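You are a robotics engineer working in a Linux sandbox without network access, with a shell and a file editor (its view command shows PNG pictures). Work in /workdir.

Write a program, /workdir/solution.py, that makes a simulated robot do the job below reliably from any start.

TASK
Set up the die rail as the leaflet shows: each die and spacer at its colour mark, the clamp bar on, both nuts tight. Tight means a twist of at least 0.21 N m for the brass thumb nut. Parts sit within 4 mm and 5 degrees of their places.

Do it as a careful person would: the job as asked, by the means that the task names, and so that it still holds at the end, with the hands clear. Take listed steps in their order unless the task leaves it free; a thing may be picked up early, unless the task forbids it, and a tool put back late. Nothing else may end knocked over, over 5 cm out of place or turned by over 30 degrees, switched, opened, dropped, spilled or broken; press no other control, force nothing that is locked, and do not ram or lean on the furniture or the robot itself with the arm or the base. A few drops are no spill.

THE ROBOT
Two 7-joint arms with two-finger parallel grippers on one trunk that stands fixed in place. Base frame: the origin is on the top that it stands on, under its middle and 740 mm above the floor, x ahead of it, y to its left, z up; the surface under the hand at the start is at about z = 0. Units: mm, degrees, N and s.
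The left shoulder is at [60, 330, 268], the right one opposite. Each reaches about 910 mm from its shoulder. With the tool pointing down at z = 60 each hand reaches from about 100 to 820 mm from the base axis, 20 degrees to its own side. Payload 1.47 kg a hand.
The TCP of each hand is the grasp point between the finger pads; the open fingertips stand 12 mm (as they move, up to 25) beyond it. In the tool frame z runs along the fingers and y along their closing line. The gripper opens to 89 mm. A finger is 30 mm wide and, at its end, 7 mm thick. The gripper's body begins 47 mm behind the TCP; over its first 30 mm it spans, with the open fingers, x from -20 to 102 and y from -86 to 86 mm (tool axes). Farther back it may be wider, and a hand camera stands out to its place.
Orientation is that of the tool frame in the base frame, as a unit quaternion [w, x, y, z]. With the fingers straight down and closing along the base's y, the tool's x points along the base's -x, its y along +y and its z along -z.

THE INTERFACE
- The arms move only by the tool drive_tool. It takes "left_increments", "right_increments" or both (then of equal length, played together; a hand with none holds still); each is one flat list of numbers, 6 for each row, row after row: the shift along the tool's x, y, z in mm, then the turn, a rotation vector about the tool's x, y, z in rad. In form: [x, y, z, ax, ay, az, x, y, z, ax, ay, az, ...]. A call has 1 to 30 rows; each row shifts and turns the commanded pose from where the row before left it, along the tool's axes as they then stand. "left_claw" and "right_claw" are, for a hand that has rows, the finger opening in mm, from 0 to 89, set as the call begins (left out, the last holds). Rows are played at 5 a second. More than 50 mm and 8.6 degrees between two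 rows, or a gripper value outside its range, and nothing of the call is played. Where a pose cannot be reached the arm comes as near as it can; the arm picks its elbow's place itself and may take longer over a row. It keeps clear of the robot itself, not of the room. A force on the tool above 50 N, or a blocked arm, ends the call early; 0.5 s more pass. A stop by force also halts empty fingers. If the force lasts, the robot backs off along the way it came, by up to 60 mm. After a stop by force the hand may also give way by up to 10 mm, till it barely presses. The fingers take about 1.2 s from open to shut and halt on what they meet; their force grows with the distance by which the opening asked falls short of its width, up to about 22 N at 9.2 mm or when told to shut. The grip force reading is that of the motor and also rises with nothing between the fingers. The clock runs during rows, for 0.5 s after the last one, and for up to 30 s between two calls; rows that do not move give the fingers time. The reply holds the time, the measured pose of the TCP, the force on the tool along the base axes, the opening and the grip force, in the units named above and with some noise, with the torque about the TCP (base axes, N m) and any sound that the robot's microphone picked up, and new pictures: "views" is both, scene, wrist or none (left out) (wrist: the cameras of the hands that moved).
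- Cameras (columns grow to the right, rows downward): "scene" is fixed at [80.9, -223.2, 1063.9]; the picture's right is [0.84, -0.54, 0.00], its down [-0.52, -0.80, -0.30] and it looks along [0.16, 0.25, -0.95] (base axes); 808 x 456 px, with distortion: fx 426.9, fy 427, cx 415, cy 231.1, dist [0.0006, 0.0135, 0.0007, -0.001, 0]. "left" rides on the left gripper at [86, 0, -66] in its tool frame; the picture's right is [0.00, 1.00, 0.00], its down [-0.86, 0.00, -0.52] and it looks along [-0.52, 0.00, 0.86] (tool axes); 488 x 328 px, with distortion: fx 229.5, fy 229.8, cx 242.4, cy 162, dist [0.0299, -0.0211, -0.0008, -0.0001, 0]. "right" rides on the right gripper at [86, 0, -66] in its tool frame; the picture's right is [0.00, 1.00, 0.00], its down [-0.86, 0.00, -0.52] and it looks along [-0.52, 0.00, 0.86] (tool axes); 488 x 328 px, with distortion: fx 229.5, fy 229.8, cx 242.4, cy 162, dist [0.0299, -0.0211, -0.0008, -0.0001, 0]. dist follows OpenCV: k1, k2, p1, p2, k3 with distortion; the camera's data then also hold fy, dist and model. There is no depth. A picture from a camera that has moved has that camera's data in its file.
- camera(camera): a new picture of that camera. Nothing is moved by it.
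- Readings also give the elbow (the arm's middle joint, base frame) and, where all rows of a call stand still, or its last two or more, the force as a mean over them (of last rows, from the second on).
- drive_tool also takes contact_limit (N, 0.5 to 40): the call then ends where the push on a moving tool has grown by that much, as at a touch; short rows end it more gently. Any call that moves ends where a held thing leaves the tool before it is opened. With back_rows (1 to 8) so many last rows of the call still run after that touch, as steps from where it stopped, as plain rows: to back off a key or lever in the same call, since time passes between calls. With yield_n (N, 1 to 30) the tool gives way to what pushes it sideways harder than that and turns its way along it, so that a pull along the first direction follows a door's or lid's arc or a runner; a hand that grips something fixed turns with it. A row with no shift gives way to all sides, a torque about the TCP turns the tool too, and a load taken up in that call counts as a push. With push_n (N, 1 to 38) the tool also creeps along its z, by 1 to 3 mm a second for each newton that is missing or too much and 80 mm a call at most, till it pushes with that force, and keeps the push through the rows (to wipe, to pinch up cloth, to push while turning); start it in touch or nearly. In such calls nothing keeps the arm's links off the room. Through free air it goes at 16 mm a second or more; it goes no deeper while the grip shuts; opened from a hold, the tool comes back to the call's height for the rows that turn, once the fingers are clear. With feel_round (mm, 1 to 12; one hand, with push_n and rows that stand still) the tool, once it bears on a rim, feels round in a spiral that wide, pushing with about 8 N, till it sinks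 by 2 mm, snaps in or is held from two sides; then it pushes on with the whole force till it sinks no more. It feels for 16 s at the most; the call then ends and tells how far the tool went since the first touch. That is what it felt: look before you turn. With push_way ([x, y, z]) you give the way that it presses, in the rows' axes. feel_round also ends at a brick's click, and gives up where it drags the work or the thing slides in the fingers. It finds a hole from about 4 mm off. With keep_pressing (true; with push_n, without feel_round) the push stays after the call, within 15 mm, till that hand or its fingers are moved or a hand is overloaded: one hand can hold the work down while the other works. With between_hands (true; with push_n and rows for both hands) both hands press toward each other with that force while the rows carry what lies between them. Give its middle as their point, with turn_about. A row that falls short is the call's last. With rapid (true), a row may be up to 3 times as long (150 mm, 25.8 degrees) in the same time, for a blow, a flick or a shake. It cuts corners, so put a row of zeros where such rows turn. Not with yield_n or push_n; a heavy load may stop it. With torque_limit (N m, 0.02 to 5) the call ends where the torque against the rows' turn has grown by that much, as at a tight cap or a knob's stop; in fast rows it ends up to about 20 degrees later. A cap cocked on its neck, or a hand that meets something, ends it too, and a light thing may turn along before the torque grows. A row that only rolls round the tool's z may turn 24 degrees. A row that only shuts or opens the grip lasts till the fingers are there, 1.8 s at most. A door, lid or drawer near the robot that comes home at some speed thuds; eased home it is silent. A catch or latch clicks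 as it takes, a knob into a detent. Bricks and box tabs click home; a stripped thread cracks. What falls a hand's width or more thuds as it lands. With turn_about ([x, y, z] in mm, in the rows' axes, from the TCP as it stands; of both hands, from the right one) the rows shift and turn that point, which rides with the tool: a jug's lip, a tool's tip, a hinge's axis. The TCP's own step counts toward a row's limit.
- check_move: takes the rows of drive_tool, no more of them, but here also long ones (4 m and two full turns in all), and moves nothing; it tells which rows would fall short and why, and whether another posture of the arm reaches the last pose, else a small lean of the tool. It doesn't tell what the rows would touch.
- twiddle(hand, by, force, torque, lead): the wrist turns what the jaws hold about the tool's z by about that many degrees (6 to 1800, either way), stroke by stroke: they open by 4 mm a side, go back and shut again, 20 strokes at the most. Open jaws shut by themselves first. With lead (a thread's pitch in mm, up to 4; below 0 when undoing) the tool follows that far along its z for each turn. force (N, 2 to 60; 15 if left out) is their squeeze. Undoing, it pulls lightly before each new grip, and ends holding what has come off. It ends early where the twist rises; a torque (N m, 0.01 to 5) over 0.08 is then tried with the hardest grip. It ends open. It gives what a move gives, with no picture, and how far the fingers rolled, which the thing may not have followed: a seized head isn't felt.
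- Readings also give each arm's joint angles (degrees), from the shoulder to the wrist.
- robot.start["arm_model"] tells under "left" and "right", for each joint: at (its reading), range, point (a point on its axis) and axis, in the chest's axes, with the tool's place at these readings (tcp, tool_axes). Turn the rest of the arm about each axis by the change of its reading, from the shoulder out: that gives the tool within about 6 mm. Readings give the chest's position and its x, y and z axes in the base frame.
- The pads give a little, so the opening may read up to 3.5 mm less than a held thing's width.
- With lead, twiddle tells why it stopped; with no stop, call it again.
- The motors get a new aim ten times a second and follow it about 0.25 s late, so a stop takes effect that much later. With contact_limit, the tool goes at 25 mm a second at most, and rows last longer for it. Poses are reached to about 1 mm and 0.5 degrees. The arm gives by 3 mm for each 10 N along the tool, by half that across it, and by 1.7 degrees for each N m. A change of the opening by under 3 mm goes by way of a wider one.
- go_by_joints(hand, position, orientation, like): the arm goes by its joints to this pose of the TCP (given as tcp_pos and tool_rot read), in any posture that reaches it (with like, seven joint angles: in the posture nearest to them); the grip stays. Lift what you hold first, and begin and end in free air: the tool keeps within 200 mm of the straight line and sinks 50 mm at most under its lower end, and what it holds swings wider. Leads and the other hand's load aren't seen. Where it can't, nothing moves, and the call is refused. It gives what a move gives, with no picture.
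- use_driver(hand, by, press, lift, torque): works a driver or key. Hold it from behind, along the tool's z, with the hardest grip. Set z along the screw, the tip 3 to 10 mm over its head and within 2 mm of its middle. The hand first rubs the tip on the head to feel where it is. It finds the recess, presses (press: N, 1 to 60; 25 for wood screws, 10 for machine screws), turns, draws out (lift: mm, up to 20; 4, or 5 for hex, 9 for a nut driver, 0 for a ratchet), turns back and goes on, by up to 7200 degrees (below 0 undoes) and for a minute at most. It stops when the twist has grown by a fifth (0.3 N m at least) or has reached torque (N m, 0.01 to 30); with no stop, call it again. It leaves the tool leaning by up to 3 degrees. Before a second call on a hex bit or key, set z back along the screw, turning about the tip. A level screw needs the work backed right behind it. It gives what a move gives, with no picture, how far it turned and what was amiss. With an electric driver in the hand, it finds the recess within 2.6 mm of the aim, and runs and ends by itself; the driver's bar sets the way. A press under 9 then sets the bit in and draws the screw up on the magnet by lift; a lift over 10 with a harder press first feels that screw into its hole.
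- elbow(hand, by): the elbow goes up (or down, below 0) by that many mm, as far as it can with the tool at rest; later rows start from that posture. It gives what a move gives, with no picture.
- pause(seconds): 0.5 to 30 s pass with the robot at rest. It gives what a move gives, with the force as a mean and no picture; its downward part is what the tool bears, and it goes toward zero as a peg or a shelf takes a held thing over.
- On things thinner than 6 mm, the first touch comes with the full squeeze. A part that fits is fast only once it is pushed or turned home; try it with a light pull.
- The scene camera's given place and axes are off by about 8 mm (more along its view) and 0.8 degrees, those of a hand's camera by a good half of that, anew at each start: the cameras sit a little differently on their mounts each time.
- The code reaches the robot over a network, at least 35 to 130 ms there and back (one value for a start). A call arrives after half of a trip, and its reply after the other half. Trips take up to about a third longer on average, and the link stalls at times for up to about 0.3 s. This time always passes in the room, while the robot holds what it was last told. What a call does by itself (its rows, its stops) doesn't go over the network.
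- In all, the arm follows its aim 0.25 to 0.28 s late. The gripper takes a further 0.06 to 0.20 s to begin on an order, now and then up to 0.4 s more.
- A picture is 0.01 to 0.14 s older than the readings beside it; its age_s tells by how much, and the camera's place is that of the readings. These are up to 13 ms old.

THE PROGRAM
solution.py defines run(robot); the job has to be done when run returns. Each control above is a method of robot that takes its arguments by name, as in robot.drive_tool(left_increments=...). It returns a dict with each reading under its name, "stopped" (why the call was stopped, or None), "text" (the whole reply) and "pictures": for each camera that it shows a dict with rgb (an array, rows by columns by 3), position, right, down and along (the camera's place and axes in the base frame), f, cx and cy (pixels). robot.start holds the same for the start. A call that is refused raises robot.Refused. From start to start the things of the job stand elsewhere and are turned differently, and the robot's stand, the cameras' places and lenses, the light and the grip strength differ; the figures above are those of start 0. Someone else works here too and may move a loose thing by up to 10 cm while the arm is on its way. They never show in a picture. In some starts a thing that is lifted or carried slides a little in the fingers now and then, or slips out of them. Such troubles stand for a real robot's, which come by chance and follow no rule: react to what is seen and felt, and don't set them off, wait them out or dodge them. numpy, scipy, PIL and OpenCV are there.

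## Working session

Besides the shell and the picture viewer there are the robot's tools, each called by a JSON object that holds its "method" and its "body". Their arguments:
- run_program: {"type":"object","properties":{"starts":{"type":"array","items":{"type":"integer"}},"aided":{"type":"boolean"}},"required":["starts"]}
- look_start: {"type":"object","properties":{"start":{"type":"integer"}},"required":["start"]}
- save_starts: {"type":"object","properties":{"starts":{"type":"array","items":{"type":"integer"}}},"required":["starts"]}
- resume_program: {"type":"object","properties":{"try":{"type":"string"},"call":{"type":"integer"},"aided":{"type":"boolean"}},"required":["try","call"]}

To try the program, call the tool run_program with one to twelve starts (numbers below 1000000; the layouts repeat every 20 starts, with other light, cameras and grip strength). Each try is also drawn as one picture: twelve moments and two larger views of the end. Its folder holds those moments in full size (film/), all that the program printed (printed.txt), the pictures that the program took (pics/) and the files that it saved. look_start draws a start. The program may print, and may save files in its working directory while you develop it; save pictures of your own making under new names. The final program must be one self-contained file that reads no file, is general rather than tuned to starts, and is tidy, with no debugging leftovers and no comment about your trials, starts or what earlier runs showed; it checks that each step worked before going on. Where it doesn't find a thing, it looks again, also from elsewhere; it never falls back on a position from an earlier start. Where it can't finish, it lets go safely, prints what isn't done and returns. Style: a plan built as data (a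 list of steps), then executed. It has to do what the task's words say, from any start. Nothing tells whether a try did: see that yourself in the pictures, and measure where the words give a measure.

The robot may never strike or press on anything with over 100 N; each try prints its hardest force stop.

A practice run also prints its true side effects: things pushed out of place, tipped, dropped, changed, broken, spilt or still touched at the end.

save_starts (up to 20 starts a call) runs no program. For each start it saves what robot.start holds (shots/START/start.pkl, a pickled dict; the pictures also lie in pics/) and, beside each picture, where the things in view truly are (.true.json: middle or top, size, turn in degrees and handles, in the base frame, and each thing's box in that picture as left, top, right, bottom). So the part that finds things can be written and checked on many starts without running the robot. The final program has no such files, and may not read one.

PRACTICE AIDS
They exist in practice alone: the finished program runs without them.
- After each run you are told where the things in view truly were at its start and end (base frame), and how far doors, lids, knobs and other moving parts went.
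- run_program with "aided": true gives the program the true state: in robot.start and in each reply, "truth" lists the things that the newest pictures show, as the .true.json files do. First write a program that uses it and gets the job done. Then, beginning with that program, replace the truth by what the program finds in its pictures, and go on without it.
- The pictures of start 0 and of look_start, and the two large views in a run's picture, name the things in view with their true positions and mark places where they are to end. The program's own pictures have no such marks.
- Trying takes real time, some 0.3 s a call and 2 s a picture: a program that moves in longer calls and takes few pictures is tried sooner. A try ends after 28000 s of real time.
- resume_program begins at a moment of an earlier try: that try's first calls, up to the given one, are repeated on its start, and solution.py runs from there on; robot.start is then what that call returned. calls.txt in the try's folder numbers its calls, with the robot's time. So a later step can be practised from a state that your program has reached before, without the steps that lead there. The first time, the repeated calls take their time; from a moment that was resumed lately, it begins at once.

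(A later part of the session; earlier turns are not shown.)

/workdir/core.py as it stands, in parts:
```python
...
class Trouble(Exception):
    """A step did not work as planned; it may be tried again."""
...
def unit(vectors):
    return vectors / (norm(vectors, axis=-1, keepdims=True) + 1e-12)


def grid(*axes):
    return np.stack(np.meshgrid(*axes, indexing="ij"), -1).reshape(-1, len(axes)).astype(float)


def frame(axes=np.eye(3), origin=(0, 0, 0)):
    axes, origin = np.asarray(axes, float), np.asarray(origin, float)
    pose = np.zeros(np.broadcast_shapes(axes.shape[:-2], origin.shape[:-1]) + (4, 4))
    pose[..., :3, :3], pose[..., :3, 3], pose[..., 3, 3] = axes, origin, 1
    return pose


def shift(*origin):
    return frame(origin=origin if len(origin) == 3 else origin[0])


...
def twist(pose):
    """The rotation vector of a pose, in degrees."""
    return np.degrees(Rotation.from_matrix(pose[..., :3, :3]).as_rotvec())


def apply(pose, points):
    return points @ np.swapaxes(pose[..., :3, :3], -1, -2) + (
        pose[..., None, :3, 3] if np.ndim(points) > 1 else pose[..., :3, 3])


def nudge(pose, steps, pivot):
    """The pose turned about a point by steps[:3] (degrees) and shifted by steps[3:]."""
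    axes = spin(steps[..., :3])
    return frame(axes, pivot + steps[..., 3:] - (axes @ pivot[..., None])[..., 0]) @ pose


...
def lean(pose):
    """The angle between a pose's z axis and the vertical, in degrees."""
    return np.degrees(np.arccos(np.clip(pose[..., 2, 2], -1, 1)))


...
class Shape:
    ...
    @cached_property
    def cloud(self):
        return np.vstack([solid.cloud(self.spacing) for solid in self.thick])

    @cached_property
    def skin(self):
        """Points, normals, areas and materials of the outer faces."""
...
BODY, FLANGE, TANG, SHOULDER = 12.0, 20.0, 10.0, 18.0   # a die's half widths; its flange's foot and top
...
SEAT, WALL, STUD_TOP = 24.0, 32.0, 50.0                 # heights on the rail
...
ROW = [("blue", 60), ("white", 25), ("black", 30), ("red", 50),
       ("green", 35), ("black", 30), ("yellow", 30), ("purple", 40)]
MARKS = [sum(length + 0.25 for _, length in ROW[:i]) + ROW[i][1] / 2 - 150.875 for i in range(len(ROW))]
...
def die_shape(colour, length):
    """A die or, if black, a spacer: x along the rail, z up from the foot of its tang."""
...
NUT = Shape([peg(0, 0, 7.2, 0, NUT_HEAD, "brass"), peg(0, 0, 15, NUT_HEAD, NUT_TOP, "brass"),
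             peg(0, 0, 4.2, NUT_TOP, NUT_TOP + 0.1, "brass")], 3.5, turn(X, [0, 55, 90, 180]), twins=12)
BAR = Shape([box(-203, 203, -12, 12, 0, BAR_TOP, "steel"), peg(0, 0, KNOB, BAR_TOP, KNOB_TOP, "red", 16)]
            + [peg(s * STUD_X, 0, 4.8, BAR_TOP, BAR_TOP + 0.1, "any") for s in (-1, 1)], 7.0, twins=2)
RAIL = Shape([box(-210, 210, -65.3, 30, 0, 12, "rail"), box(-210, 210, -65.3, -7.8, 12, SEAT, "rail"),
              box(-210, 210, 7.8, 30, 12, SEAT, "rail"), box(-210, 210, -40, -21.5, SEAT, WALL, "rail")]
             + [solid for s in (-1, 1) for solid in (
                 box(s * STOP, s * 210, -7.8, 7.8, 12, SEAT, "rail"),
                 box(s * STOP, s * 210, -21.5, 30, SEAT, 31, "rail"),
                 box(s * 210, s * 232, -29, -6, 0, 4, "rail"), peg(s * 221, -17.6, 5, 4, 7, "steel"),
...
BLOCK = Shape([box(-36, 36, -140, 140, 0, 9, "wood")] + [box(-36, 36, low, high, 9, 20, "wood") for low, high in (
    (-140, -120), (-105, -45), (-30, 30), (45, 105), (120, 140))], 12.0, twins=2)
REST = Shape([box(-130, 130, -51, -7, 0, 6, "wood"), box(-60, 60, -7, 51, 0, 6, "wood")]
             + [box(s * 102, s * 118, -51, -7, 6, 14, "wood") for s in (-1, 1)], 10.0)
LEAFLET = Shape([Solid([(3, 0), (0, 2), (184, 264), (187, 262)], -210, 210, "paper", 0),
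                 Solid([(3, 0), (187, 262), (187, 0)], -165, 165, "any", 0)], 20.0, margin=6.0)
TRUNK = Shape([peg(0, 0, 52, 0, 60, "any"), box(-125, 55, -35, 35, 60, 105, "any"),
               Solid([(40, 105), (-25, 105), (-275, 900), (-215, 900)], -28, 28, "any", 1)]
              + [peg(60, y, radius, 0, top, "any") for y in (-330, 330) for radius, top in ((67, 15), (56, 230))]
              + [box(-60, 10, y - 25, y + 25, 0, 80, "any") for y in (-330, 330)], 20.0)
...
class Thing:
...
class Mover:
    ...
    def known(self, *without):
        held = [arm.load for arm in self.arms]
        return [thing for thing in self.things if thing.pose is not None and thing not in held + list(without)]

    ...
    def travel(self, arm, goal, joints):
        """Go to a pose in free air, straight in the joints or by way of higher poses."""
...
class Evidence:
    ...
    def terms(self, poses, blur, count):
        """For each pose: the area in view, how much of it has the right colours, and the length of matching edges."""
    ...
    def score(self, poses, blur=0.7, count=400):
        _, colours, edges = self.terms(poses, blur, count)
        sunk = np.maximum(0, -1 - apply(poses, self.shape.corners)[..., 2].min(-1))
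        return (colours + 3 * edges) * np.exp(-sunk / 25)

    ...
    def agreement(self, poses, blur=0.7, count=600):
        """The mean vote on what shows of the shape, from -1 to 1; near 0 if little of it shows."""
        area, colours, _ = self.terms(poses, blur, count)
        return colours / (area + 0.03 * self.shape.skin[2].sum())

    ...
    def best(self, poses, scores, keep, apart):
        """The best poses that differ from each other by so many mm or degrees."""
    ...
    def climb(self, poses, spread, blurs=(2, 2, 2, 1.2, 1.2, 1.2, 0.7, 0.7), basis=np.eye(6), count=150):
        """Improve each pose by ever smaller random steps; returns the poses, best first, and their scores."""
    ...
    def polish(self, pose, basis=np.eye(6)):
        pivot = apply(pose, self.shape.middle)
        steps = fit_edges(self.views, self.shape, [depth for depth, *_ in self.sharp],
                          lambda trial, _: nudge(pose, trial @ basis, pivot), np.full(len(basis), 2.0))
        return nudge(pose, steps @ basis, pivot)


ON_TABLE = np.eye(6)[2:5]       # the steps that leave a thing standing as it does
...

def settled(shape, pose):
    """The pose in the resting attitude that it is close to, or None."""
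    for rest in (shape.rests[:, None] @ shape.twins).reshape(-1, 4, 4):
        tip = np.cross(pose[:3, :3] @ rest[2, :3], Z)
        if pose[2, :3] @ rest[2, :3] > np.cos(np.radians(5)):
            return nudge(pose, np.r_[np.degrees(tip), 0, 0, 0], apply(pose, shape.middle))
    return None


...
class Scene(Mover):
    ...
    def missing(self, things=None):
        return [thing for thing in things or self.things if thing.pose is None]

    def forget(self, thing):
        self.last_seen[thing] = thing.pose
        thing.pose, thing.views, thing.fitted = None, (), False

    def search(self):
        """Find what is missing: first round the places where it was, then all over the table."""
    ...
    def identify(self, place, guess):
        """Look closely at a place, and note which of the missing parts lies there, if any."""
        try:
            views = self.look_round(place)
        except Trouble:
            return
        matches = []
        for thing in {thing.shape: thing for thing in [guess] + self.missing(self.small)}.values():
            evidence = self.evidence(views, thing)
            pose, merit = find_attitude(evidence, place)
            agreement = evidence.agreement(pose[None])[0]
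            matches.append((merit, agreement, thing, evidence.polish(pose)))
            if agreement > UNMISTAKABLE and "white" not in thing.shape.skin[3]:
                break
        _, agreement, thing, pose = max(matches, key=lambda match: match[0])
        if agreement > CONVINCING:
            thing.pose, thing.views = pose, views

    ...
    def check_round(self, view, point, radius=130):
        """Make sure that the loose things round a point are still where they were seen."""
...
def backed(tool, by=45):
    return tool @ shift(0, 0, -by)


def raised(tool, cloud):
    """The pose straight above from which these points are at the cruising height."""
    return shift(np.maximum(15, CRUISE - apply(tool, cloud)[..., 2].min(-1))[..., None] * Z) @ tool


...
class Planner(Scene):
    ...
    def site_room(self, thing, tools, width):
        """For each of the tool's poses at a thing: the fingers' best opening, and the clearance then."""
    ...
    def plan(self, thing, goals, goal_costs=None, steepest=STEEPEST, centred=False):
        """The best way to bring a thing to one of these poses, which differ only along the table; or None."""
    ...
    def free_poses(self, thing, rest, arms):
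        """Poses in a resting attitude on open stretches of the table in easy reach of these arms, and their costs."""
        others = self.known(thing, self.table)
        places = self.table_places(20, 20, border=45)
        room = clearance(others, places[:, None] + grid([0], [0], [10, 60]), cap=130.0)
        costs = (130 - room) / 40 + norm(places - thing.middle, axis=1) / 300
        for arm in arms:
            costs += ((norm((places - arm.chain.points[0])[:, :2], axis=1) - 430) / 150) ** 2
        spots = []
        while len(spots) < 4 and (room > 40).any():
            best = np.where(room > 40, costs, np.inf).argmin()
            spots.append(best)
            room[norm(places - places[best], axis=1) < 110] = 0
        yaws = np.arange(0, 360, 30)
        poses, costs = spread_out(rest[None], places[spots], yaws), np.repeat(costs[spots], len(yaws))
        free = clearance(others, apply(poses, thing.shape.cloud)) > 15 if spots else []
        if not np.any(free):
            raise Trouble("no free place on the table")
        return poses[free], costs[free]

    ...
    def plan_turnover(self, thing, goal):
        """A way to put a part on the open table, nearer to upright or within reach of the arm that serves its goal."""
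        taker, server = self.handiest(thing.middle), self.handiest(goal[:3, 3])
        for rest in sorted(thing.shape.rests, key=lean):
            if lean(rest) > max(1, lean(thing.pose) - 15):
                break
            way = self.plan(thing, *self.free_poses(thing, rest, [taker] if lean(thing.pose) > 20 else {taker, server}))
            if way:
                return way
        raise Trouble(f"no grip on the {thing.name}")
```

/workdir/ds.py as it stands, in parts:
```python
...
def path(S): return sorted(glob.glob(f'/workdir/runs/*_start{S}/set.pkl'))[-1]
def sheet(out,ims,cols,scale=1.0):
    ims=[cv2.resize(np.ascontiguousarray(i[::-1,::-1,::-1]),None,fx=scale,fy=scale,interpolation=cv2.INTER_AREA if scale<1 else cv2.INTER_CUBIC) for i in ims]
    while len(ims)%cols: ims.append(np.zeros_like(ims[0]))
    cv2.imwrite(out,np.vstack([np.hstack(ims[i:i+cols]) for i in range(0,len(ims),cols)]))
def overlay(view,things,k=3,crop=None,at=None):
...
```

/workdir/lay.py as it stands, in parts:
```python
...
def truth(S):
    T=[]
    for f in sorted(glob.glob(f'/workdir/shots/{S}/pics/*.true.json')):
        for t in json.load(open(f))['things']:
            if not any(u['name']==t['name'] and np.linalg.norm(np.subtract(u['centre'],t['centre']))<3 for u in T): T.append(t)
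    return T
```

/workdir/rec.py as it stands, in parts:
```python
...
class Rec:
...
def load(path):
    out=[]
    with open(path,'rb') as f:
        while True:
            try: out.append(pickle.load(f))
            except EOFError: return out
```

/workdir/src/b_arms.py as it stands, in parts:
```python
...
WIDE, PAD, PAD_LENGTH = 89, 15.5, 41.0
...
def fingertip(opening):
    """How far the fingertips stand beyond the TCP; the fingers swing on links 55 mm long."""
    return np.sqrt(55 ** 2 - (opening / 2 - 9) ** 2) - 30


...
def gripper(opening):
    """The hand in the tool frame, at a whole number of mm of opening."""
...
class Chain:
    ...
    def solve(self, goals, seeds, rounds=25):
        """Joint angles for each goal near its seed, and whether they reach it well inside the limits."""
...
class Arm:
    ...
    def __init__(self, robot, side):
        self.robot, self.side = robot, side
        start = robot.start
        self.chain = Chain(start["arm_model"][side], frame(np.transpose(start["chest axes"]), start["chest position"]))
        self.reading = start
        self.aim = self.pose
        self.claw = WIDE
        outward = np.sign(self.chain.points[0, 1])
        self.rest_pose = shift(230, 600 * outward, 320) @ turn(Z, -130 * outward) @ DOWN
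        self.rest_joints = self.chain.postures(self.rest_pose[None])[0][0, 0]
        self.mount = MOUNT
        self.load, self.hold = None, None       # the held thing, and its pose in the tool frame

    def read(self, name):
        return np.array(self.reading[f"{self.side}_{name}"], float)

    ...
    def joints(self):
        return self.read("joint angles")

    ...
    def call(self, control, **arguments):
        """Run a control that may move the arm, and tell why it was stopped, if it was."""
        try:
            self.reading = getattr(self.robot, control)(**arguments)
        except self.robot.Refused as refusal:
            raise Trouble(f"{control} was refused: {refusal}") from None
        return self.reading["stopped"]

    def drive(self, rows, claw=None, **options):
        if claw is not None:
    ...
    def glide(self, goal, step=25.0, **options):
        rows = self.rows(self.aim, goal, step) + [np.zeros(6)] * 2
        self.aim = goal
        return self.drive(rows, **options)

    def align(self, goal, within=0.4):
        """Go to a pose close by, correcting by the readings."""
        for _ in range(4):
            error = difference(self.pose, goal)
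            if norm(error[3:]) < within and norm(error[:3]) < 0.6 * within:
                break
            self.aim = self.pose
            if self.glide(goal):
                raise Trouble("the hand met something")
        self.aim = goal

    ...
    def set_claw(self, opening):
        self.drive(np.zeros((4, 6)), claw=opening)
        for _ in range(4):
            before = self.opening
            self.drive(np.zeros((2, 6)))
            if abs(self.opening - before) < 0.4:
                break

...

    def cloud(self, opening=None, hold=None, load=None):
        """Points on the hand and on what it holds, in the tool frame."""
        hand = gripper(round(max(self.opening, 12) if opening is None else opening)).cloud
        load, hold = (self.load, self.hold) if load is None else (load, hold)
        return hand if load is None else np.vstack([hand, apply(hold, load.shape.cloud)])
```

View /workdir/view/a.png

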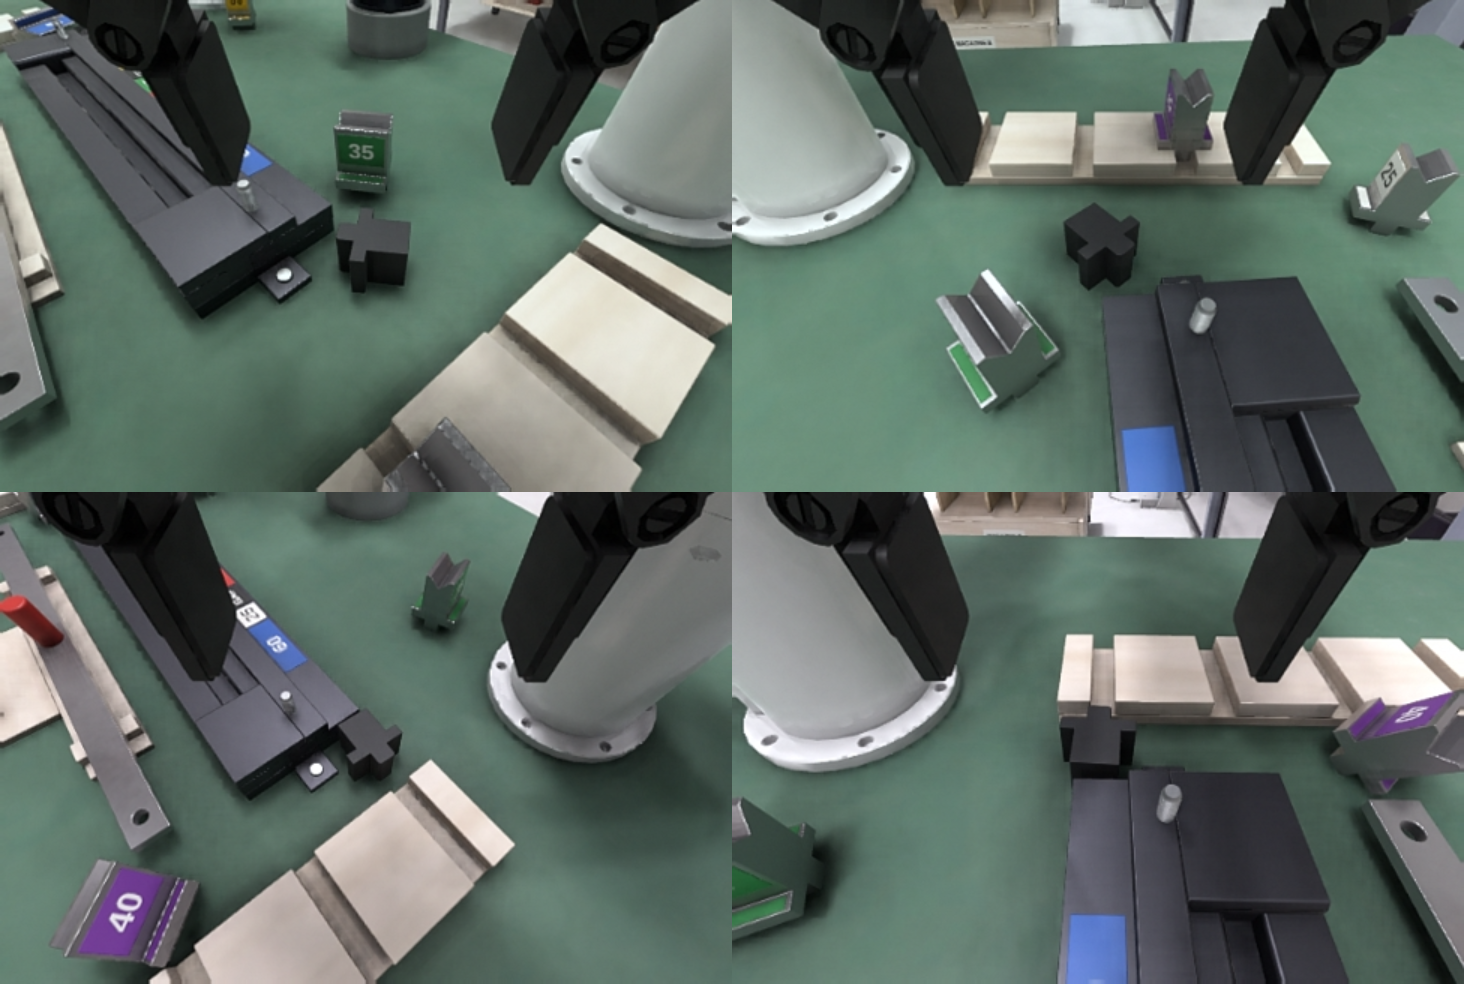

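```bash
cd /workdir && python3 - <<'E'
p='src/g_grips.py'; s=open(p).read()
s=s.replace('''            if lean(rest) > max(1, lean(thing.pose) - 15):
                break
''','')
s=s.replace('''        costs = (130 - room) / 40 + norm(places - thing.middle, axis=1) / 300
''','''        costs = (130 - room) / 40 + norm(places - thing.middle, axis=1) / 300 + np.exp(-norm(places, axis=1) / 150) * 5
''')
open(p,'w').write(s)
p='src/e_match.py'; s=open(p).read()
a=s.index('def settled')
s=s[:a]+'''def settled(shape, pose):
    """The pose set exactly upright if it nearly is; a nut shows its lean less clearly than the other things."""
    if lean(pose) > (9 if shape is NUT else 2.5):
        return pose
    return nudge(pose, np.r_[unit(np.cross(pose[:3, 2], Z)) * lean(pose), 0, 0, 0], apply(pose, shape.middle))
'''
open(p,'w').write(s)
p='src/f_scene.py'; s=open(p).read()
s=s.replace("matches.append((merit, agreement, thing, evidence.polish(pose)))","matches.append((merit, agreement, thing, settled(thing.shape, evidence.polish(pose))))")
open(p,'w').write(s)
p='src/b_arms.py'; s=open(p).read()
s=s.replace('''        self.load, self.hold = None, None       # the held thing, and its pose in the tool frame
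''','''        self.load, self.hold, self.width = None, None, 0    # the held thing, its pose in the tool frame, its width
''')
s=s.replace('''        return self.reading["stopped"]

''','''        if self.load and self.opening < self.width - 6:
            raise Trouble(f"the {self.load.name} slipped out of the fingers")
        return self.reading["stopped"]

''')
s=s.replace('''    def align(self''','''    def move(self, goal, step=25.0, **options):
        if self.glide(goal, step, **options):
            raise Trouble(f"the {self.side} hand met something")

    def align(self''')
s=s.replace('''            if self.glide(goal):
                raise Trouble("the hand met something")
''','''            self.move(goal)
''')
a=s.index('    def cloud(self')
s=s[:a]+'''    def cloud(self):
        """Points on the hand and on what it holds, in the tool frame."""
        hand = gripper(round(max(self.opening, 12))).cloud
        return np.vstack([hand, apply(self.hold, self.load.shape.cloud)]) if self.load else hand
'''
open(p,'w').write(s)
E
cat > src/h_hands.py <<'E'
# ---------------------------------------------------------------- picking and placing

class Handler(Planner):
    """Picks things up, carries them and puts them down."""

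    def hover(self, arm, goal, joints):
        self.travel(arm, goal, arm.chain.solve(goal[None], joints)[0][0])
        return self.snap(arm)

    def take(self, way):
        arm, thing, opening = way.arm, way.thing, way.openings[0]
        view = self.hover(arm, raised(backed(thing.pose @ way.grip), gripper(WIDE).cloud), way.joints[0])
        self.check_round(view, thing.middle)
        thing.pose = settled(thing.shape, self.evidence((*thing.views, view), thing).polish(thing.pose))
        tool = thing.pose @ way.grip
        self.failed.append(tool)
        arm.move(backed(tool), claw=opening)
        arm.align(backed(tool))
        arm.move(tool, 5.0, contact_limit=6)
        arm.set_claw(0)
        if not way.width - 5 < arm.opening < way.width + 2.5:
            self.forget(thing)
            raise Trouble(f"the fingers did not close on the {thing.name} as expected")
        arm.load, arm.hold, arm.width, thing.fitted = thing, inv(way.grip), way.width, False
        arm.move(shift(0, 0, 15) @ tool, 3.0, contact_limit=18)
        arm.move(raised(tool, arm.cloud()), 15.0)
        self.failed.pop()

    def see_load(self, arm, views):
        """Find how the load lies in the fingers; between the pads it can only slide and swivel."""
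        thing, tool = arm.load, arm.pose
        evidence, pose = self.evidence(views, thing), tool @ arm.hold
        basis = np.array([np.r_[tool[:3, 1], 0, 0, 0], np.r_[0, 0, 0, tool[:3, 0]], np.r_[0, 0, 0, tool[:3, 2]]])
        poses = nudge(pose, grid(range(-40, 41, 8), range(-12, 13, 4), range(-8, 21, 4)) @ basis, tool[:3, 3])
        poses = np.vstack([pose[None], evidence.best(poses, evidence.score(poses, 3, 120), 3, (5, 10))])
        pose = evidence.polish(evidence.climb(poses, np.array([3, 3, 3, 2, 2, 2]), basis=basis)[0][0], basis)
        if evidence.agreement(pose[None])[0] < 0.25:
            raise Trouble(f"the {thing.name} is not seen in the fingers")
        arm.hold = inv(tool) @ pose
        return evidence

    def carry(self, way):
        """Bring the load over its goal and check that it can be let down there."""
        arm = way.arm
        view = self.hover(arm, raised(way.goal @ way.grip, arm.cloud()), way.joints[1])
        self.see_load(arm, [view])
        self.check_round(view, way.goal[:3, 3])
        if self.site_room(way.thing, (way.goal @ inv(arm.hold))[None], way.width)[1][0] < 0:
            raise Trouble(f"the {way.thing.name} has slid too far in the fingers")
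        return view

    def let_down(self, arm, goal):
        """Lower the load until it bears on something; tells how far above the goal that is."""
        tool = goal @ inv(arm.hold)
        if arm.aim[2, 3] < tool[2, 3] + 6 or not arm.glide(shift(0, 0, 5) @ tool, 5.0, contact_limit=5):
            arm.glide(shift(0, 0, -8) @ tool, 1.0, contact_limit=3)
        return arm.pose[2, 3] - tool[2, 3]

    def let_go(self, arm, opening):
        thing, tool = arm.load, arm.pose
        thing.pose, thing.views, arm.load = tool @ arm.hold, (), None
        arm.set_claw(opening)
        arm.move(backed(tool), 5.0, contact_limit=8)
        arm.move(raised(backed(tool), gripper(WIDE).cloud), claw=WIDE)

    def put_on_table(self, way):
        arm, thing = way.arm, way.thing
        self.carry(way)
        if self.let_down(arm, way.goal) > 6:
            raise Trouble(f"the {thing.name} met something on its way down")
        self.let_go(arm, way.openings[1])
        self.forget(thing)
        self.identify(apply(way.goal, thing.shape.middle), thing)
        self.search()

    def fetch(self, shape, goal, **limits):
        """Bring a thing of this shape over a goal, by way of the table if it has to be turned or handed over."""
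        for _ in range(4):
            loose = [thing for thing in self.known() if thing.shape is shape and not thing.fitted]
            thing = min(loose, key=lambda thing: norm(thing.middle - goal[:3, 3]))
            way = self.plan(thing, goal @ shape.twins, **limits)
            if way:
                self.take(way)
                return way, self.carry(way)
            way = self.plan_turnover(thing, goal)
            self.take(way)
            self.put_on_table(way)
        raise Trouble(f"the {thing.name} could not be brought into a useful grip")
E
cat > src/i_job.py <<'E'
# ---------------------------------------------------------------- the job

class Job(Handler):
    """The steps of the leaflet."""

    def __init__(self, robot):
        super().__init__(robot)
        self.seated = {}

    def seat(self, index):
        """Put a die or spacer into the slot at its mark."""
        shape = die_shape(*ROW[index])
        place = shift(MARKS[index] - 1.3 - 0.1 * index, 0.3, SEAT - TANG)
        way, view = self.fetch(shape, self.rail.pose @ place, steepest=16)
        arm, along = way.arm, self.rail.pose[:3, 0]
        aside = shift(along * (2.4 if index == len(ROW) - 1 else 4)) @ way.goal
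        arm.move(shift(0, 0, 60) @ aside @ inv(arm.hold))
        arm.align(arm.aim)
        arm.move(shift(0, 0, 14) @ aside @ inv(arm.hold), 5.0, contact_limit=5)
        arm.align(arm.aim)
        if self.let_down(arm, aside) > 3:
            raise Trouble(f"the {way.thing.name} did not go into the slot")
        arm.move(shift(0, 0, 1) @ shift(-along * (aside - way.goal)[:3, 3] @ along * Z * 0) @ arm.pose)
E
cat > src/i_job.py <<'E'
# ---------------------------------------------------------------- the job

class Job(Handler):
    """The steps of the leaflet."""

    def __init__(self, robot):
        super().__init__(robot)
        self.seated = {}

    def seat(self, index):
        """Put a die or spacer into the slot at its mark."""
        shape = die_shape(*ROW[index])
        place = shift(MARKS[index] - 1.3 - 0.1 * index, 0.3, SEAT - TANG)
        way, view = self.fetch(shape, self.rail.pose @ place, steepest=16)
        arm, thing, along = way.arm, way.thing, self.rail.pose[:3, 0]
        gap = 2.4 if index == len(ROW) - 1 else 4
        aside = shift(gap * along) @ way.goal
        arm.move(shift(0, 0, 60) @ aside @ inv(arm.hold))
        arm.align(arm.aim)
        arm.move(shift(0, 0, 14) @ aside @ inv(arm.hold), 5.0, contact_limit=5)
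        arm.align(arm.aim)
        height = self.let_down(arm, aside)
        if height > 3:
            raise Trouble(f"the {thing.name} did not go into the slot")
        goal = shift(0, 0, height) @ way.goal @ inv(arm.hold)
        arm.move(shift(0, 0, 1) @ arm.pose)
        arm.glide(shift(0, 0, 1) @ goal, 0.7, contact_limit=4)
        self.let_down(arm, shift(0, 0, height) @ way.goal)
        self.let_go(arm, way.openings[1])
        evidence = self.evidence([self.snap(arm)], thing)
        thing.pose = evidence.polish(evidence.climb(way.goal[None], np.array([0, 0, 1, 2, 2, 0]), basis=ON_TABLE)[0][0],
                                     ON_TABLE)
        thing.fitted, self.seated[index] = True, thing
E
cat > devrun.py <<'E'
"""Development only: run the job with logging, checkpoints and comparison with the truth."""
import sys,os,pickle,time,traceback,glob,json; sys.path.insert(0,'/workdir')
import core
from core import *
import rec
np.set_printoptions(precision=2,suppress=True,linewidth=200)
SHAPES={'bar':BAR,'nut':NUT,'rail':RAIL,'block':BLOCK,'rest':REST,'leaf':LEAFLET,'trunk':TRUNK,**{c:die_shape(c,l) for c,l in ROW}}
class P(pickle.Pickler):
    def persistent_id(s,o):
        if isinstance(o,rec.Rec): return 'robot'
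        if isinstance(o,Shape):
            for k,v in SHAPES.items():
                if v is o: return k
class U(pickle.Unpickler):
    def persistent_load(s,k): return s.robot if k=='robot' else SHAPES[k]
def save(job,name):
    for t in job.things:
        for v in t.views: v.__dict__.pop('tints',None)
    with open(name,'wb') as f: P(f).dump(job.__dict__)
def restore(name,robot,cls):
    with open(name,'rb') as f: u=U(f); u.robot=robot; d=u.load()
    job=cls.__new__(cls); job.__dict__.update(d); job.r=robot
    return job
def shape_of(name):
    if 'marked' in name: return SHAPES[name.split('-')[0]]
    return {'gap spacer':SHAPES['black'],'brass thumb nut':NUT,'clamp bar':BAR,'bar rest':REST,'die block':BLOCK,'leaflet':LEAFLET}.get(name)
class Dev(Job):
    def __init__(s,r): s.r=r; super().__init__(r)
    def vs(s,thing,pose=None):
        pose=thing.pose if pose is None else pose
        if pose is None: return thing.name+' ?'
        m=apply(pose,thing.shape.middle); y=np.degrees(np.arctan2(pose[1,0],pose[0,0])); txt='%s at %s yaw %.1f lean %.1f'%(thing.name,m.round(1),y,lean(pose))
        c=[t for t in s.r.truth if shape_of(t['name']) is thing.shape]
        if c: t=min(c,key=lambda t:norm(m-t['centre'])); txt+=' | err %s dyaw %.1f tilt %s'%((m-t['centre']).round(1),(y-t['yaw']+90)%180-90,t['tilt'])
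        return txt
    def snap(s,arm):
        v=super().snap(arm); s.lastview=v; return v
    def identify(s,place,guess):
        before=s.missing(); super().identify(place,guess); new=[t for t in before if t.pose is not None]
        s.r.p('IDENT',place.round(),guess.name,'->',[s.vs(t) for t in new])
    def has_moved(s,thing,view):
        m=super().has_moved(thing,view); ev=s.evidence([view],thing); a,c,e=ev.terms(thing.pose[None],.7,600)[:,0]
        if m or (a>.05*thing.shape.skin[2].sum() and c<.45*a): s.r.p('MOVED' if m else 'weak',s.vs(thing),'area %.2f vote %.2f'%(a/thing.shape.skin[2].sum(),c/(a+1)))
        return m
    def take(s,w):
        s.r.p('TAKE',s.vs(w.thing),'%s c%.1f w%d open%s lean %d>%d g%s'%(w.arm.side,w.cost,w.width,np.array(w.openings),180-lean(w.thing.pose@w.grip),180-lean(w.goal@w.grip),(w.grip[:3,3]+w.grip[:3,2]*fingertip(w.width)).round(1)),'goal',w.goal[:3,3]); super().take(w)
    def see_load(s,arm,views):
        h=arm.hold; ev=super().see_load(arm,views); m=arm.load.shape.middle
        s.r.p('HOLD change rot',twist(arm.hold@inv(h)),'shift',apply(arm.hold,m)-apply(h,m),'agree',ev.agreement((arm.pose@arm.hold)[None]),s.vs(arm.load,arm.pose@arm.hold)); return ev
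    def let_down(s,arm,goal):
        h=super().let_down(arm,goal); s.r.p('DOWN %.1f'%h,'in rail',(inv(s.rail.pose)@arm.pose@arm.hold)[:3,3]); return h
def play(robot,steps,resume=None,cls=Dev):
    r=rec.Rec(robot); job=restore(resume,r,cls) if resume else cls(r)
    if resume:
        for a in job.arms: a.reading=robot.start
    for name,*args in steps:
        r.p('STEP',name,args)
        try: getattr(job,name)(*args)
        except Exception as e:
            r.p('FAILED',traceback.format_exc()[-900:]); print('failed',name,args,e); save(job,'fail_%d.pkl'%r.n); return job
        save(job,'ck_%d.pkl'%r.n)
        if name=='seat': t=job.seated[args[0]]; r.p('SEATED',(inv(job.rail.pose)@t.pose)[:3,3]-(MARKS[args[0]],0,14),job.vs(t))
        if name=='survey':
            for t in job.large: r.p(job.vs(t))
    print('done',round(time.time()-r.t0)); return job
E
cat > solution.py <<'E'
import sys; sys.path.insert(0,'/workdir')
from devrun import *
def run(robot): play(robot,[('survey',)]+[('seat',i) for i in range(8)])
E
python3 build.py; python3 -c "import solution"
```

```text
1521 lines; longest 120
```

{"method": "run_program", "body": {"starts": [0,2], "aided": true}}

```text
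start 0: the program ran to its end; ended at 348 s after 133 calls; force stops 0; side effects: dr white is still touched; picture: runs/010_start0/film.png
truly, at the start (base frame, mm): green-marked die middle [136.0, 125.0, 26.0], turned 169.0 degrees; gap spacer middle [302.0, 349.0, 30.0], turned -94.0 degrees; purple-marked die middle [377.0, 343.0, 36.0], turned -94.0 degrees; white-marked die middle [446.0, 220.0, 26.0], turned -54.0 degrees; yellow-marked die middle [308.0, -404.0, 26.0], turned 15.0 degrees; blue-marked die middle [285.0, -309.0, 36.0], turned -86.0 degrees; gap spacer middle [459.0, -400.0, 20.0], turned -177.0 degrees; red-marked die middle [562.0, -326.0, 26.0], turned -180.0 degrees; clamp bar middle [429.0, -23.0, 36.0], turned -92.0 degrees; brass thumb nut middle [496.0, 48.0, 11.0], turned 37.0 degrees; brass thumb nut middle [495.0, -133.0, 11.0], turned -1.0 degrees; bar rest middle [458.0, -24.0, 8.0], turned -92.0 degrees; leaflet middle [629.0, -10.0, 133.0], turned -90.0 degrees; die block middle [322.0, -307.0, 10.0], turned -86.0 degrees; die block middle [339.0, 346.0, 10.0], turned -94.0 degrees
truly, at the end (base frame, mm): green-marked die middle [136.0, 125.0, 26.0], turned 169.0 degrees; gap spacer middle [302.0, 349.0, 30.0], turned -94.0 degrees; purple-marked die middle [377.0, 343.0, 36.0], turned -94.0 degrees; white-marked die middle [325.0, 71.0, 118.0], turned 90.0 degrees; blue-marked die middle [325.0, 111.0, 40.0], turned -90.0 degrees; gap spacer middle [459.0, -400.0, 20.0], turned -177.0 degrees; red-marked die middle [562.0, -326.0, 26.0], turned -180.0 degrees; clamp bar middle [429.0, -23.0, 36.0], turned -92.0 degrees; brass thumb nut middle [496.0, 48.0, 11.0], turned 37.0 degrees; brass thumb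 nut middle [495.0, -133.0, 11.0], turned -1.0 degrees; bar rest middle [458.0, -24.0, 8.0], turned -92.0 degrees; leaflet middle [629.0, -10.0, 133.0], turned -90.0 degrees; die block middle [339.0, 346.0, 10.0], turned -94.0 degrees; die block middle [322.0, -307.0, 10.0], turned -86.0 degrees
failed seat [1] the white die has slid too far in the fingers

start 2: the program ran to its end; ended at 358 s after 129 calls; force stops 0; side effects: dr white is still touched; picture: runs/010_start2/film.png
truly, at the start (base frame, mm): green-marked die middle [335.0, 514.0, 26.0], turned -12.0 degrees; gap spacer middle [407.0, 486.0, 20.0], turned -121.0 degrees; purple-marked die middle [372.0, 384.0, 36.0], turned -90.0 degrees; white-marked die middle [547.0, 452.0, 26.0], turned 88.0 degrees; yellow-marked die middle [161.0, -196.0, 26.0], turned -168.0 degrees; blue-marked die middle [389.0, -330.0, 26.0], turned -58.0 degrees; gap spacer middle [415.0, -220.0, 30.0], turned -88.0 degrees; red-marked die middle [592.0, -222.0, 26.0], turned 149.0 degrees; clamp bar middle [419.0, 114.0, 36.0], turned -93.0 degrees; brass thumb nut middle [478.0, 147.0, 17.0], turned -93.0 degrees; brass thumb nut middle [489.0, 64.0, 17.0], turned 37.0 degrees; die block middle [378.0, -222.0, 10.0], turned -88.0 degrees; die block middle [334.0, 384.0, 10.0], turned -90.0 degrees; leaflet middle [623.0, 57.0, 133.0], turned -91.0 degrees; bar rest middle [448.0, 113.0, 8.0], turned -93.0 degrees
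truly, at the end (base frame, mm): green-marked die middle [335.0, 514.0, 26.0], turned -12.0 degrees; gap spacer middle [407.0, 486.0, 20.0], turned -121.0 degrees; purple-marked die middle [372.0, 384.0, 36.0], turned -90.0 degrees; white-marked die middle [325.0, 169.0, 117.0], turned -90.0 degrees; yellow-marked die middle [161.0, -196.0, 26.0], turned -168.0 degrees; blue-marked die middle [325.0, 211.0, 40.0], turned 90.0 degrees; gap spacer middle [415.0, -220.0, 30.0], turned -88.0 degrees; red-marked die middle [592.0, -222.0, 26.0], turned 149.0 degrees; clamp bar middle [419.0, 114.0, 36.0], turned -93.0 degrees; brass thumb nut middle [478.0, 147.0, 17.0], turned -93.0 degrees; brass thumb nut middle [489.0, 64.0, 17.0], turned 37.0 degrees; bar rest middle [448.0, 113.0, 8.0], turned -93.0 degrees; die block middle [334.0, 384.0, 10.0], turned -90.0 degrees; leaflet middle [623.0, 57.0, 133.0], turned -91.0 degrees; die block middle [378.0, -222.0, 10.0], turned -88.0 degrees
failed seat [1] the white die is not seen in the fingers
```

```bash
cd /workdir && grep -v -e "go_by" -e "views=wrist" runs/010_start0/log.txt | cut -c1-230; grep -E "^[A-Za-z]" runs/010_start2/log.txt | tail -14 | cut -c1-230; cat > t15.py <<'E'
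from devrun import *
from ds import overlay,sheet
import types
def grab(f): return restore(f,types.SimpleNamespace(truth=[]),Dev)
if __name__=='__main__':
    ims=[]
    for f in sys.argv[1:]:
        j=grab(f); v=j.lastview; th=[Thing('l',a.load.shape,a.pose@a.hold) for a in j.arms if a.load]
        ims+=[overlay(v,[],2),overlay(v,th+[t for t in j.known() if t in j.small+[j.bar]]+v.robot[:1],2)]
    sheet('view/a.png',ims,2)
E
python3 t15.py runs/010_start0/fail*.pkl runs/010_start2/fail*.pkl
```

```text
STEP survey []
IDENT [ 287. -307.   35.] blue die -> ['blue die at [ 284.9 -308.9   36.6] yaw -85.1 lean 0.0 | err [-0.1  0.1  0.6] dyaw 0.9 tilt 0']
IDENT [ 561. -326.   30.] red die -> ['red die at [ 562.6 -325.7   25.9] yaw 0.5 lean 0.0 | err [ 0.6  0.3 -0.1] dyaw 0.5 tilt 0']
IDENT [376. 343.  36.] purple die -> ['purple die at [376.9 343.   36.2] yaw 85.6 lean 0.0 | err [-0.1  0.   0.2] dyaw -0.4 tilt 0']
IDENT [138. 124.  29.] green die -> ['green die at [135.6 125.2  25.9] yaw -11.4 lean 0.0 | err [-0.4  0.2 -0.1] dyaw -0.4 tilt 0']
IDENT [ 460. -399.   20.] spacer -> ['spacer at [ 459.  -399.6   20.5] yaw 3.0 lean 0.0 | err [0.  0.4 0.5] dyaw 0.0 tilt 0']
IDENT [445. 219.  28.] yellow die -> ['white die at [445.9 219.5  26. ] yaw 126.1 lean 0.0 | err [-0.1 -0.5  0. ] dyaw 0.1 tilt 0']
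IDENT [496.  52.  15.] thumb nut -> ['thumb nut at [496.1  48.1  10.6] yaw -6.2 lean 0.0 | err [ 0.1  0.1 -0.4] dyaw -43.2 tilt 0']
IDENT [303. 349.  29.] spacer -> ['spacer at [301.7 348.4  29.9] yaw 85.7 lean 0.0 | err [-0.3 -0.6 -0.1] dyaw -0.3 tilt 0']
IDENT [ 308. -404.   25.] yellow die -> ['yellow die at [ 307.2 -404.2   26.3] yaw 15.1 lean 0.0 | err [-0.8 -0.2  0.3] dyaw 0.1 tilt 0']
IDENT [ 494. -133.   11.] thumb nut -> ['thumb nut at [ 494.6 -132.8   11. ] yaw -164.9 lean 0.0 | err [-0.4  0.2  0. ] dyaw 16.1 tilt 0']
clamp bar at [428.5 -22.8  35.5] yaw -91.5 lean 0.0 | err [-0.5  0.2 -0.5] dyaw 0.5 tilt 0
leaflet at [625.9 -10.9 132. ] yaw -90.3 lean 0.0 | err [-3.1 -0.9 -1. ] dyaw -0.3 tilt 0
die block at [ 322.  -306.8   10. ] yaw -85.8 lean 0.0 | err [0.  0.2 0. ] dyaw 0.2 tilt 0
die block at [338.9 345.5  10. ] yaw -94.2 lean 0.0 | err [-0.1 -0.5  0. ] dyaw -0.2 tilt 0
bar rest at [457.4 -23.7   7. ] yaw -91.4 lean 0.0 | err [-0.6  0.3 -1. ] dyaw 0.6 tilt 0
STEP seat [0]
TAKE blue die at [ 284.9 -308.9   36.6] yaw -85.1 lean 0.0 | err [-0.1  0.1  0.6] dyaw 0.9 tilt 0 left c2.7 w24 open[40 40] lean 0>0 g[-0.  0. 24.] goal [324.83 112.26  14.  ]
  86 t262 [2.0+1.6] drive l left=[0.1, -0.0, 15.3, -0.0, 0.0, 0.3] left_claw=40.0 -> [284.3, -309.2, 104.3] F[0.3, 0.5, 0.4] w39.6 g0.0   
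  87 t263 [0.0+0.9] drive l left=[-0.1, -0.7, 0.2, -0.1, 0.2, -0.3] -> [285.9, -309.2, 104.1] F[0.2, 0.2, 0.4] w39.9 g0.0   
  88 t265 [0.0+0.9] drive l left=[-0.2, 0.9, -0.0, 0.2, -0.2, 0.2] -> [284.9, -308.5, 104.1] F[0.3, 0.5, 0.0] w39.9 g0.0   
  89 t266 [0.0+0.8] drive l left=[0.5, -0.0, -0.0, 0.0, 0.0, 0.1] -> [284.5, -308.8, 103.7] F[0.1, -0.3, 0.2] w39.9 g0.2   
  90 t267 [0.0+0.8] drive l left=[0.3, -0.4, -0.4, 0.0, 0.0, -0.1] -> [285.4, -309.4, 104.9] F[0.6, -0.1, 0.3] w39.9 g0.1   
  91 t270 [0.0+2.0] drive l left=[0.0, 0.0, 45.0, -0.0, -0.0, 0.0] contact_limit=6 -> [285.0, -309.5, 59.1] F[0.1, 0.3, -0.2] w39.7 g0.1   
  92 t272 [0.0+2.6] drive l left=[0.0, 0.0, 0.0, 0.0, 0.0, 0.0] left_claw=0.0 -> [284.9, -309.5, 59.0] F[-0.1, 0.1, 0.6] w24.0 g21.4   
  93 t273 [0.0+1.1] drive l left=[0.0, 0.0, 0.0, 0.0, 0.0, 0.0] -> [284.9, -309.5, 59.0] F[-1.1, 0.7, 0.7] w24.0 g22.2   
  94 t275 [0.0+2.3] drive l left=[0.0, -0.0, -15.0, -0.0, -0.0, 0.0] contact_limit=18 -> [284.5, -310.4, 73.6] F[-0.7, 1.0, -5.7] w24.0 g21.5   
  95 t277 [0.1+1.9] drive l left=[0.0, -0.0, -66.8, -0.0, -0.0, 0.0] -> [285.5, -311.1, 141.2] F[0.0, -0.2, -4.7] w24.0 g21.5   
HOLD change rot [ 0.    0.66 -0.  ] shift [-0.45 -0.    0.07] agree [0.54] blue die at [325.2 112.5 118.2] yaw -90.0 lean 0.4 | err [0.2 0.5 0.2] dyaw 0.0 tilt 0
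  98 t282 [1.1+2.1] drive l left=[4.7, 0.0, 17.9, -0.0, -0.7, 0.0] -> [324.3, 108.1, 122.6] F[0.4, 0.4, -5.2] w24.0 g21.8   
  99 t284 [0.0+1.2] drive l left=[0.5, -0.5, -0.4, -0.2, -0.0, -0.1] -> [325.0, 106.5, 122.6] F[0.2, 0.1, -5.3] w24.0 g21.9   
  100 t285 [0.0+1.2] drive l left=[-1.1, 0.2, -0.4, 0.3, 0.1, -0.1] -> [324.7, 108.3, 123.0] F[0.2, 0.0, -4.5] w24.0 g22.2   
  101 t286 [0.0+1.8] drive l left=[0.8, -0.1, 0.0, -0.1, -0.1, -0.1] -> [325.3, 107.5, 123.6] F[-0.5, 0.1, -5.3] w24.0 g21.7   
  102 t287 [0.0+1.1] drive l left=[-0.0, 0.5, 0.6, -0.1, -0.1, 0.4] -> [324.7, 106.8, 123.2] F[0.7, 0.3, -6.0] w24.0 g22.0   
  103 t290 [0.0+2.8] drive l left=[0.5, -0.0, 46.0, -0.0, 0.0, -0.0] contact_limit=5 -> [324.5, 107.3, 77.2] F[-0.3, -0.5, -5.7] w24.0 g22.0   
  104 t291 [0.0+1.0] drive l left=[-0.2, -0.3, 0.2, -0.1, -0.1, -0.1] -> [324.5, 107.3, 77.3] F[0.9, 0.6, -5.1] w24.0 g21.6   
  105 t293 [0.0+1.0] drive l left=[-0.2, -0.3, 0.3, -0.1, -0.1, -0.1] -> [325.1, 107.5, 76.5] F[-0.3, -1.0, -5.1] w24.0 g22.5   
  106 t294 [0.0+1.0] drive l left=[-0.1, 0.3, -0.5, 0.4, 0.2, -0.1] -> [324.9, 107.6, 77.4] F[-0.2, 1.2, -5.8] w24.0 g22.0   
  107 t295 [0.0+1.1] drive l left=[0.1, 0.1, 0.4, -0.1, -0.1, -0.1] -> [324.4, 107.9, 76.9] F[-0.3, 0.0, -5.7] w24.0 g22.1   
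  108 t296 [0.0+1.3] drive l left=[0.1, -0.0, 9.0, -0.0, 0.0, -0.0] contact_limit=5 -> [325.0, 107.2, 67.7] F[-0.2, -0.5, -5.2] w24.0 g21.8   
  109 t298 [0.0+2.0] drive l left=[0.2, -0.0, 13.0, -0.0, 0.0, -0.0] contact_limit=3 -> [325.1, 108.7, 63.1] F[-0.9, 0.1, -5.0] w24.0 g22.0  stopped in row 7 (left hand): the force on the tool changed by as much as was asked; the 
DOWN 0.1 in rail [-119.24    0.63   14.12]
  110 t300 [0.0+1.2] drive l left=[-0.0, -0.0, -1.0, 0.0, -0.0, -0.0] -> [324.6, 107.7, 64.0] F[0.3, -1.0, -6.4] w24.0 g22.3   
  111 t302 [0.0+1.6] drive l left=[-2.8, 0.3, 0.0, -0.1, -0.1, 0.4] contact_limit=4 -> [324.6, 110.5, 64.7] F[0.0, 0.6, -5.1] w24.0 g22.1   
  112 t303 [0.0+1.7] drive l left=[0.1, 0.0, 9.0, -0.0, 0.0, -0.0] contact_limit=3 -> [324.7, 110.8, 63.5] F[0.9, 0.6, -6.2] w24.0 g21.8  stopped in row 3 (left hand): the force on the tool changed by as much as was asked; the com
DOWN 0.4 in rail [-121.76    0.37   14.52]
  113 t304 [0.0+1.1] drive l left=[0.0, 0.0, 0.0, 0.0, 0.0, 0.0] left_claw=40.0 -> [324.6, 110.9, 63.4] F[-0.6, 0.8, -0.3] w39.3 g0.1   
  114 t306 [0.0+0.7] drive l left=[0.0, 0.0, 0.0, 0.0, 0.0, 0.0] -> [324.6, 110.8, 63.4] F[0.2, -0.6, 0.8] w39.3 g0.0   
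  115 t308 [0.0+1.7] drive l left=[-0.0, 0.0, -45.0, -0.0, -0.0, 0.0] contact_limit=8 -> [324.6, 109.0, 107.8] F[-0.1, 0.0, -0.7] w39.3 g0.0   
  116 t310 [0.0+1.1] drive l left=[-0.3, -0.1, -15.0, -0.0, -0.0, 0.0] left_claw=89.0 -> [323.9, 109.7, 123.2] F[-0.3, -0.7, 0.6] w88.7 g0.0   
SEATED [-0.04 -0.01  0.  ] blue die at [324.5 111.   40. ] yaw -90.0 lean 0.0 | err [-0.5 -0.   0. ] dyaw -0.0 tilt 0
STEP seat [1]
TAKE white die at [445.9 219.5  26. ] yaw 126.1 lean 0.0 | err [-0.1 -0.5  0. ] dyaw 0.1 tilt 0 right c4.5 w24 open[40 35] lean 0>0 g[ 7.5  0.  24. ] goal [324.9   69.61  14.  ]
  122 t328 [2.4+1.5] drive r right=[0.0, -0.1, 14.9, 0.0, 0.0, -0.3] right_claw=40.0 -> [442.0, 226.8, 93.8] F[0.1, -0.9, 0.4] w40.3 g0.0   
  123 t330 [0.0+1.0] drive r right=[0.7, 1.1, -0.3, -0.2, 0.1, -0.2] -> [441.0, 225.0, 94.8] F[-0.6, 0.8, -0.1] w40.3 g0.0   
  124 t331 [0.0+0.8] drive r right=[-0.2, -0.8, 0.7, 0.2, -0.1, 0.3] -> [441.5, 226.0, 93.5] F[-0.1, -0.3, 0.5] w40.3 g0.1   
  125 t332 [0.0+0.8] drive r right=[0.4, 0.2, -0.6, 0.3, -0.2, -0.2] -> [441.6, 224.4, 93.6] F[-0.2, 0.6, -0.3] w40.3 g0.1   
  126 t333 [0.0+0.8] drive r right=[-1.0, -0.7, -0.5, -0.2, 0.1, -0.2] -> [441.4, 225.8, 94.5] F[0.8, 0.3, -0.1] w40.3 g0.0   
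  127 t336 [0.0+1.8] drive r right=[-0.0, 0.0, 45.0, -0.0, 0.0, -0.0] contact_limit=6 -> [441.7, 226.7, 49.3] F[-0.7, -0.2, -0.9] w40.3 g0.1   
  128 t338 [0.0+2.2] drive r right=[0.0, 0.0, 0.0, 0.0, 0.0, 0.0] right_claw=0.0 -> [441.5, 226.7, 49.2] F[-0.6, -0.6, 0.7] w23.7 g22.0   
  129 t339 [0.0+1.0] drive r right=[0.0, 0.0, 0.0, 0.0, 0.0, 0.0] -> [441.6, 226.7, 49.2] F[0.4, -0.6, 1.0] w23.7 g22.2   
  130 t341 [0.0+2.0] drive r right=[-0.0, -0.0, -15.0, -0.0, 0.0, -0.0] contact_limit=18 -> [441.1, 226.0, 64.0] F[-0.4, 0.2, -2.1] w23.7 g21.6   
  131 t343 [0.0+2.1] drive r right=[-0.0, -0.0, -76.8, -0.0, 0.0, -0.0] -> [441.2, 227.1, 142.1] F[0.1, -0.4, -1.8] w23.7 g21.6   
HOLD change rot [  0.   -14.03  -0.  ] shift [ 6.74  0.   -6.41] agree [0.28] white die at [325.1  76.5 124.8] yaw -90.1 lean 14.0 | err [0.1 5.5 6.8] dyaw -0.1 tilt 0
FAILED Traceback (most recent call last):
  File "/workdir/devrun.py", line 58, in play
    try: getattr(job,name)(*args)
         ~~~~~~~~~~~~~~~~~^^^^^^^
  File "/workdir/core.py", line 1502, in seat
    way, view = self.fetch(shape, self.rail.pose @ place, steepest=16)
                ~~~~~~~~~~^^^^^^^^^^^^^^^^^^^^^^^^^^^^^^^^^^^^^^^^^^^^
  File "/workdir/core.py", line 1482, in fetch
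    return way, self.carry(way)
                ~~~~~~~~~~^^^^^
  File "/workdir/core.py", line 1447, in carry
    raise Trouble(f"the {way.thing.name} has slid too far in the fingers")
core.Trouble: the white die has slid too far in the fingers

leaflet at [619.9  50.6 132. ] yaw -89.6 lean 0.0 | err [-3.1 -6.4 -1. ] dyaw 1.4 tilt 0
die block at [334.  384.4  10. ] yaw -89.8 lean 0.0 | err [-0.   0.4  0. ] dyaw 0.2 tilt 0
die block at [ 377.7 -221.3   10. ] yaw -88.0 lean 0.0 | err [-0.3  0.7  0. ] dyaw -0.0 tilt 0
bar rest at [447.4 113.1   7. ] yaw -92.5 lean 0.0 | err [-0.6  0.1 -1. ] dyaw 0.5 tilt 0
STEP seat [0]
TAKE blue die at [ 389.  -330.2   25.6] yaw 122.0 lean 0.0 | err [ 0.  -0.2 -0.4] dyaw -0.0 tilt 0 right c2.5 w24 open[40 40] lean 0>0 g[ 0.  0. 24.] goal [325.13 212.21  14.  ]
HOLD change rot [-0.    0.07  0.  ] shift [-0.85  0.    0.63] agree [0.54] blue die at [325.5 211.5 117.1] yaw -89.8 lean 0.2 | err [ 0.5 -0.5 -0.9] dyaw 0.2 tilt 0
DOWN -0.4 in rail [-117.54   -0.06   13.56]
DOWN 0.3 in rail [-120.67    0.57   13.86]
SEATED [-0.2  0.2  0. ] blue die at [325.  211.1  40. ] yaw -90.1 lean 0.0 | err [0.  0.1 0. ] dyaw -0.1 tilt 0
STEP seat [1]
TAKE white die at [546.7 451.4  26.2] yaw 88.2 lean 0.0 | err [-0.3 -0.6  0.2] dyaw 0.2 tilt 0 left c4.2 w24 open[40 35] lean 0>0 g[ 7.5 -0.  24. ] goal [325.14 169.56  14.  ]
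FAILED Traceback (most recent call last):
core.Trouble: the white die is not seen in the fingers
```

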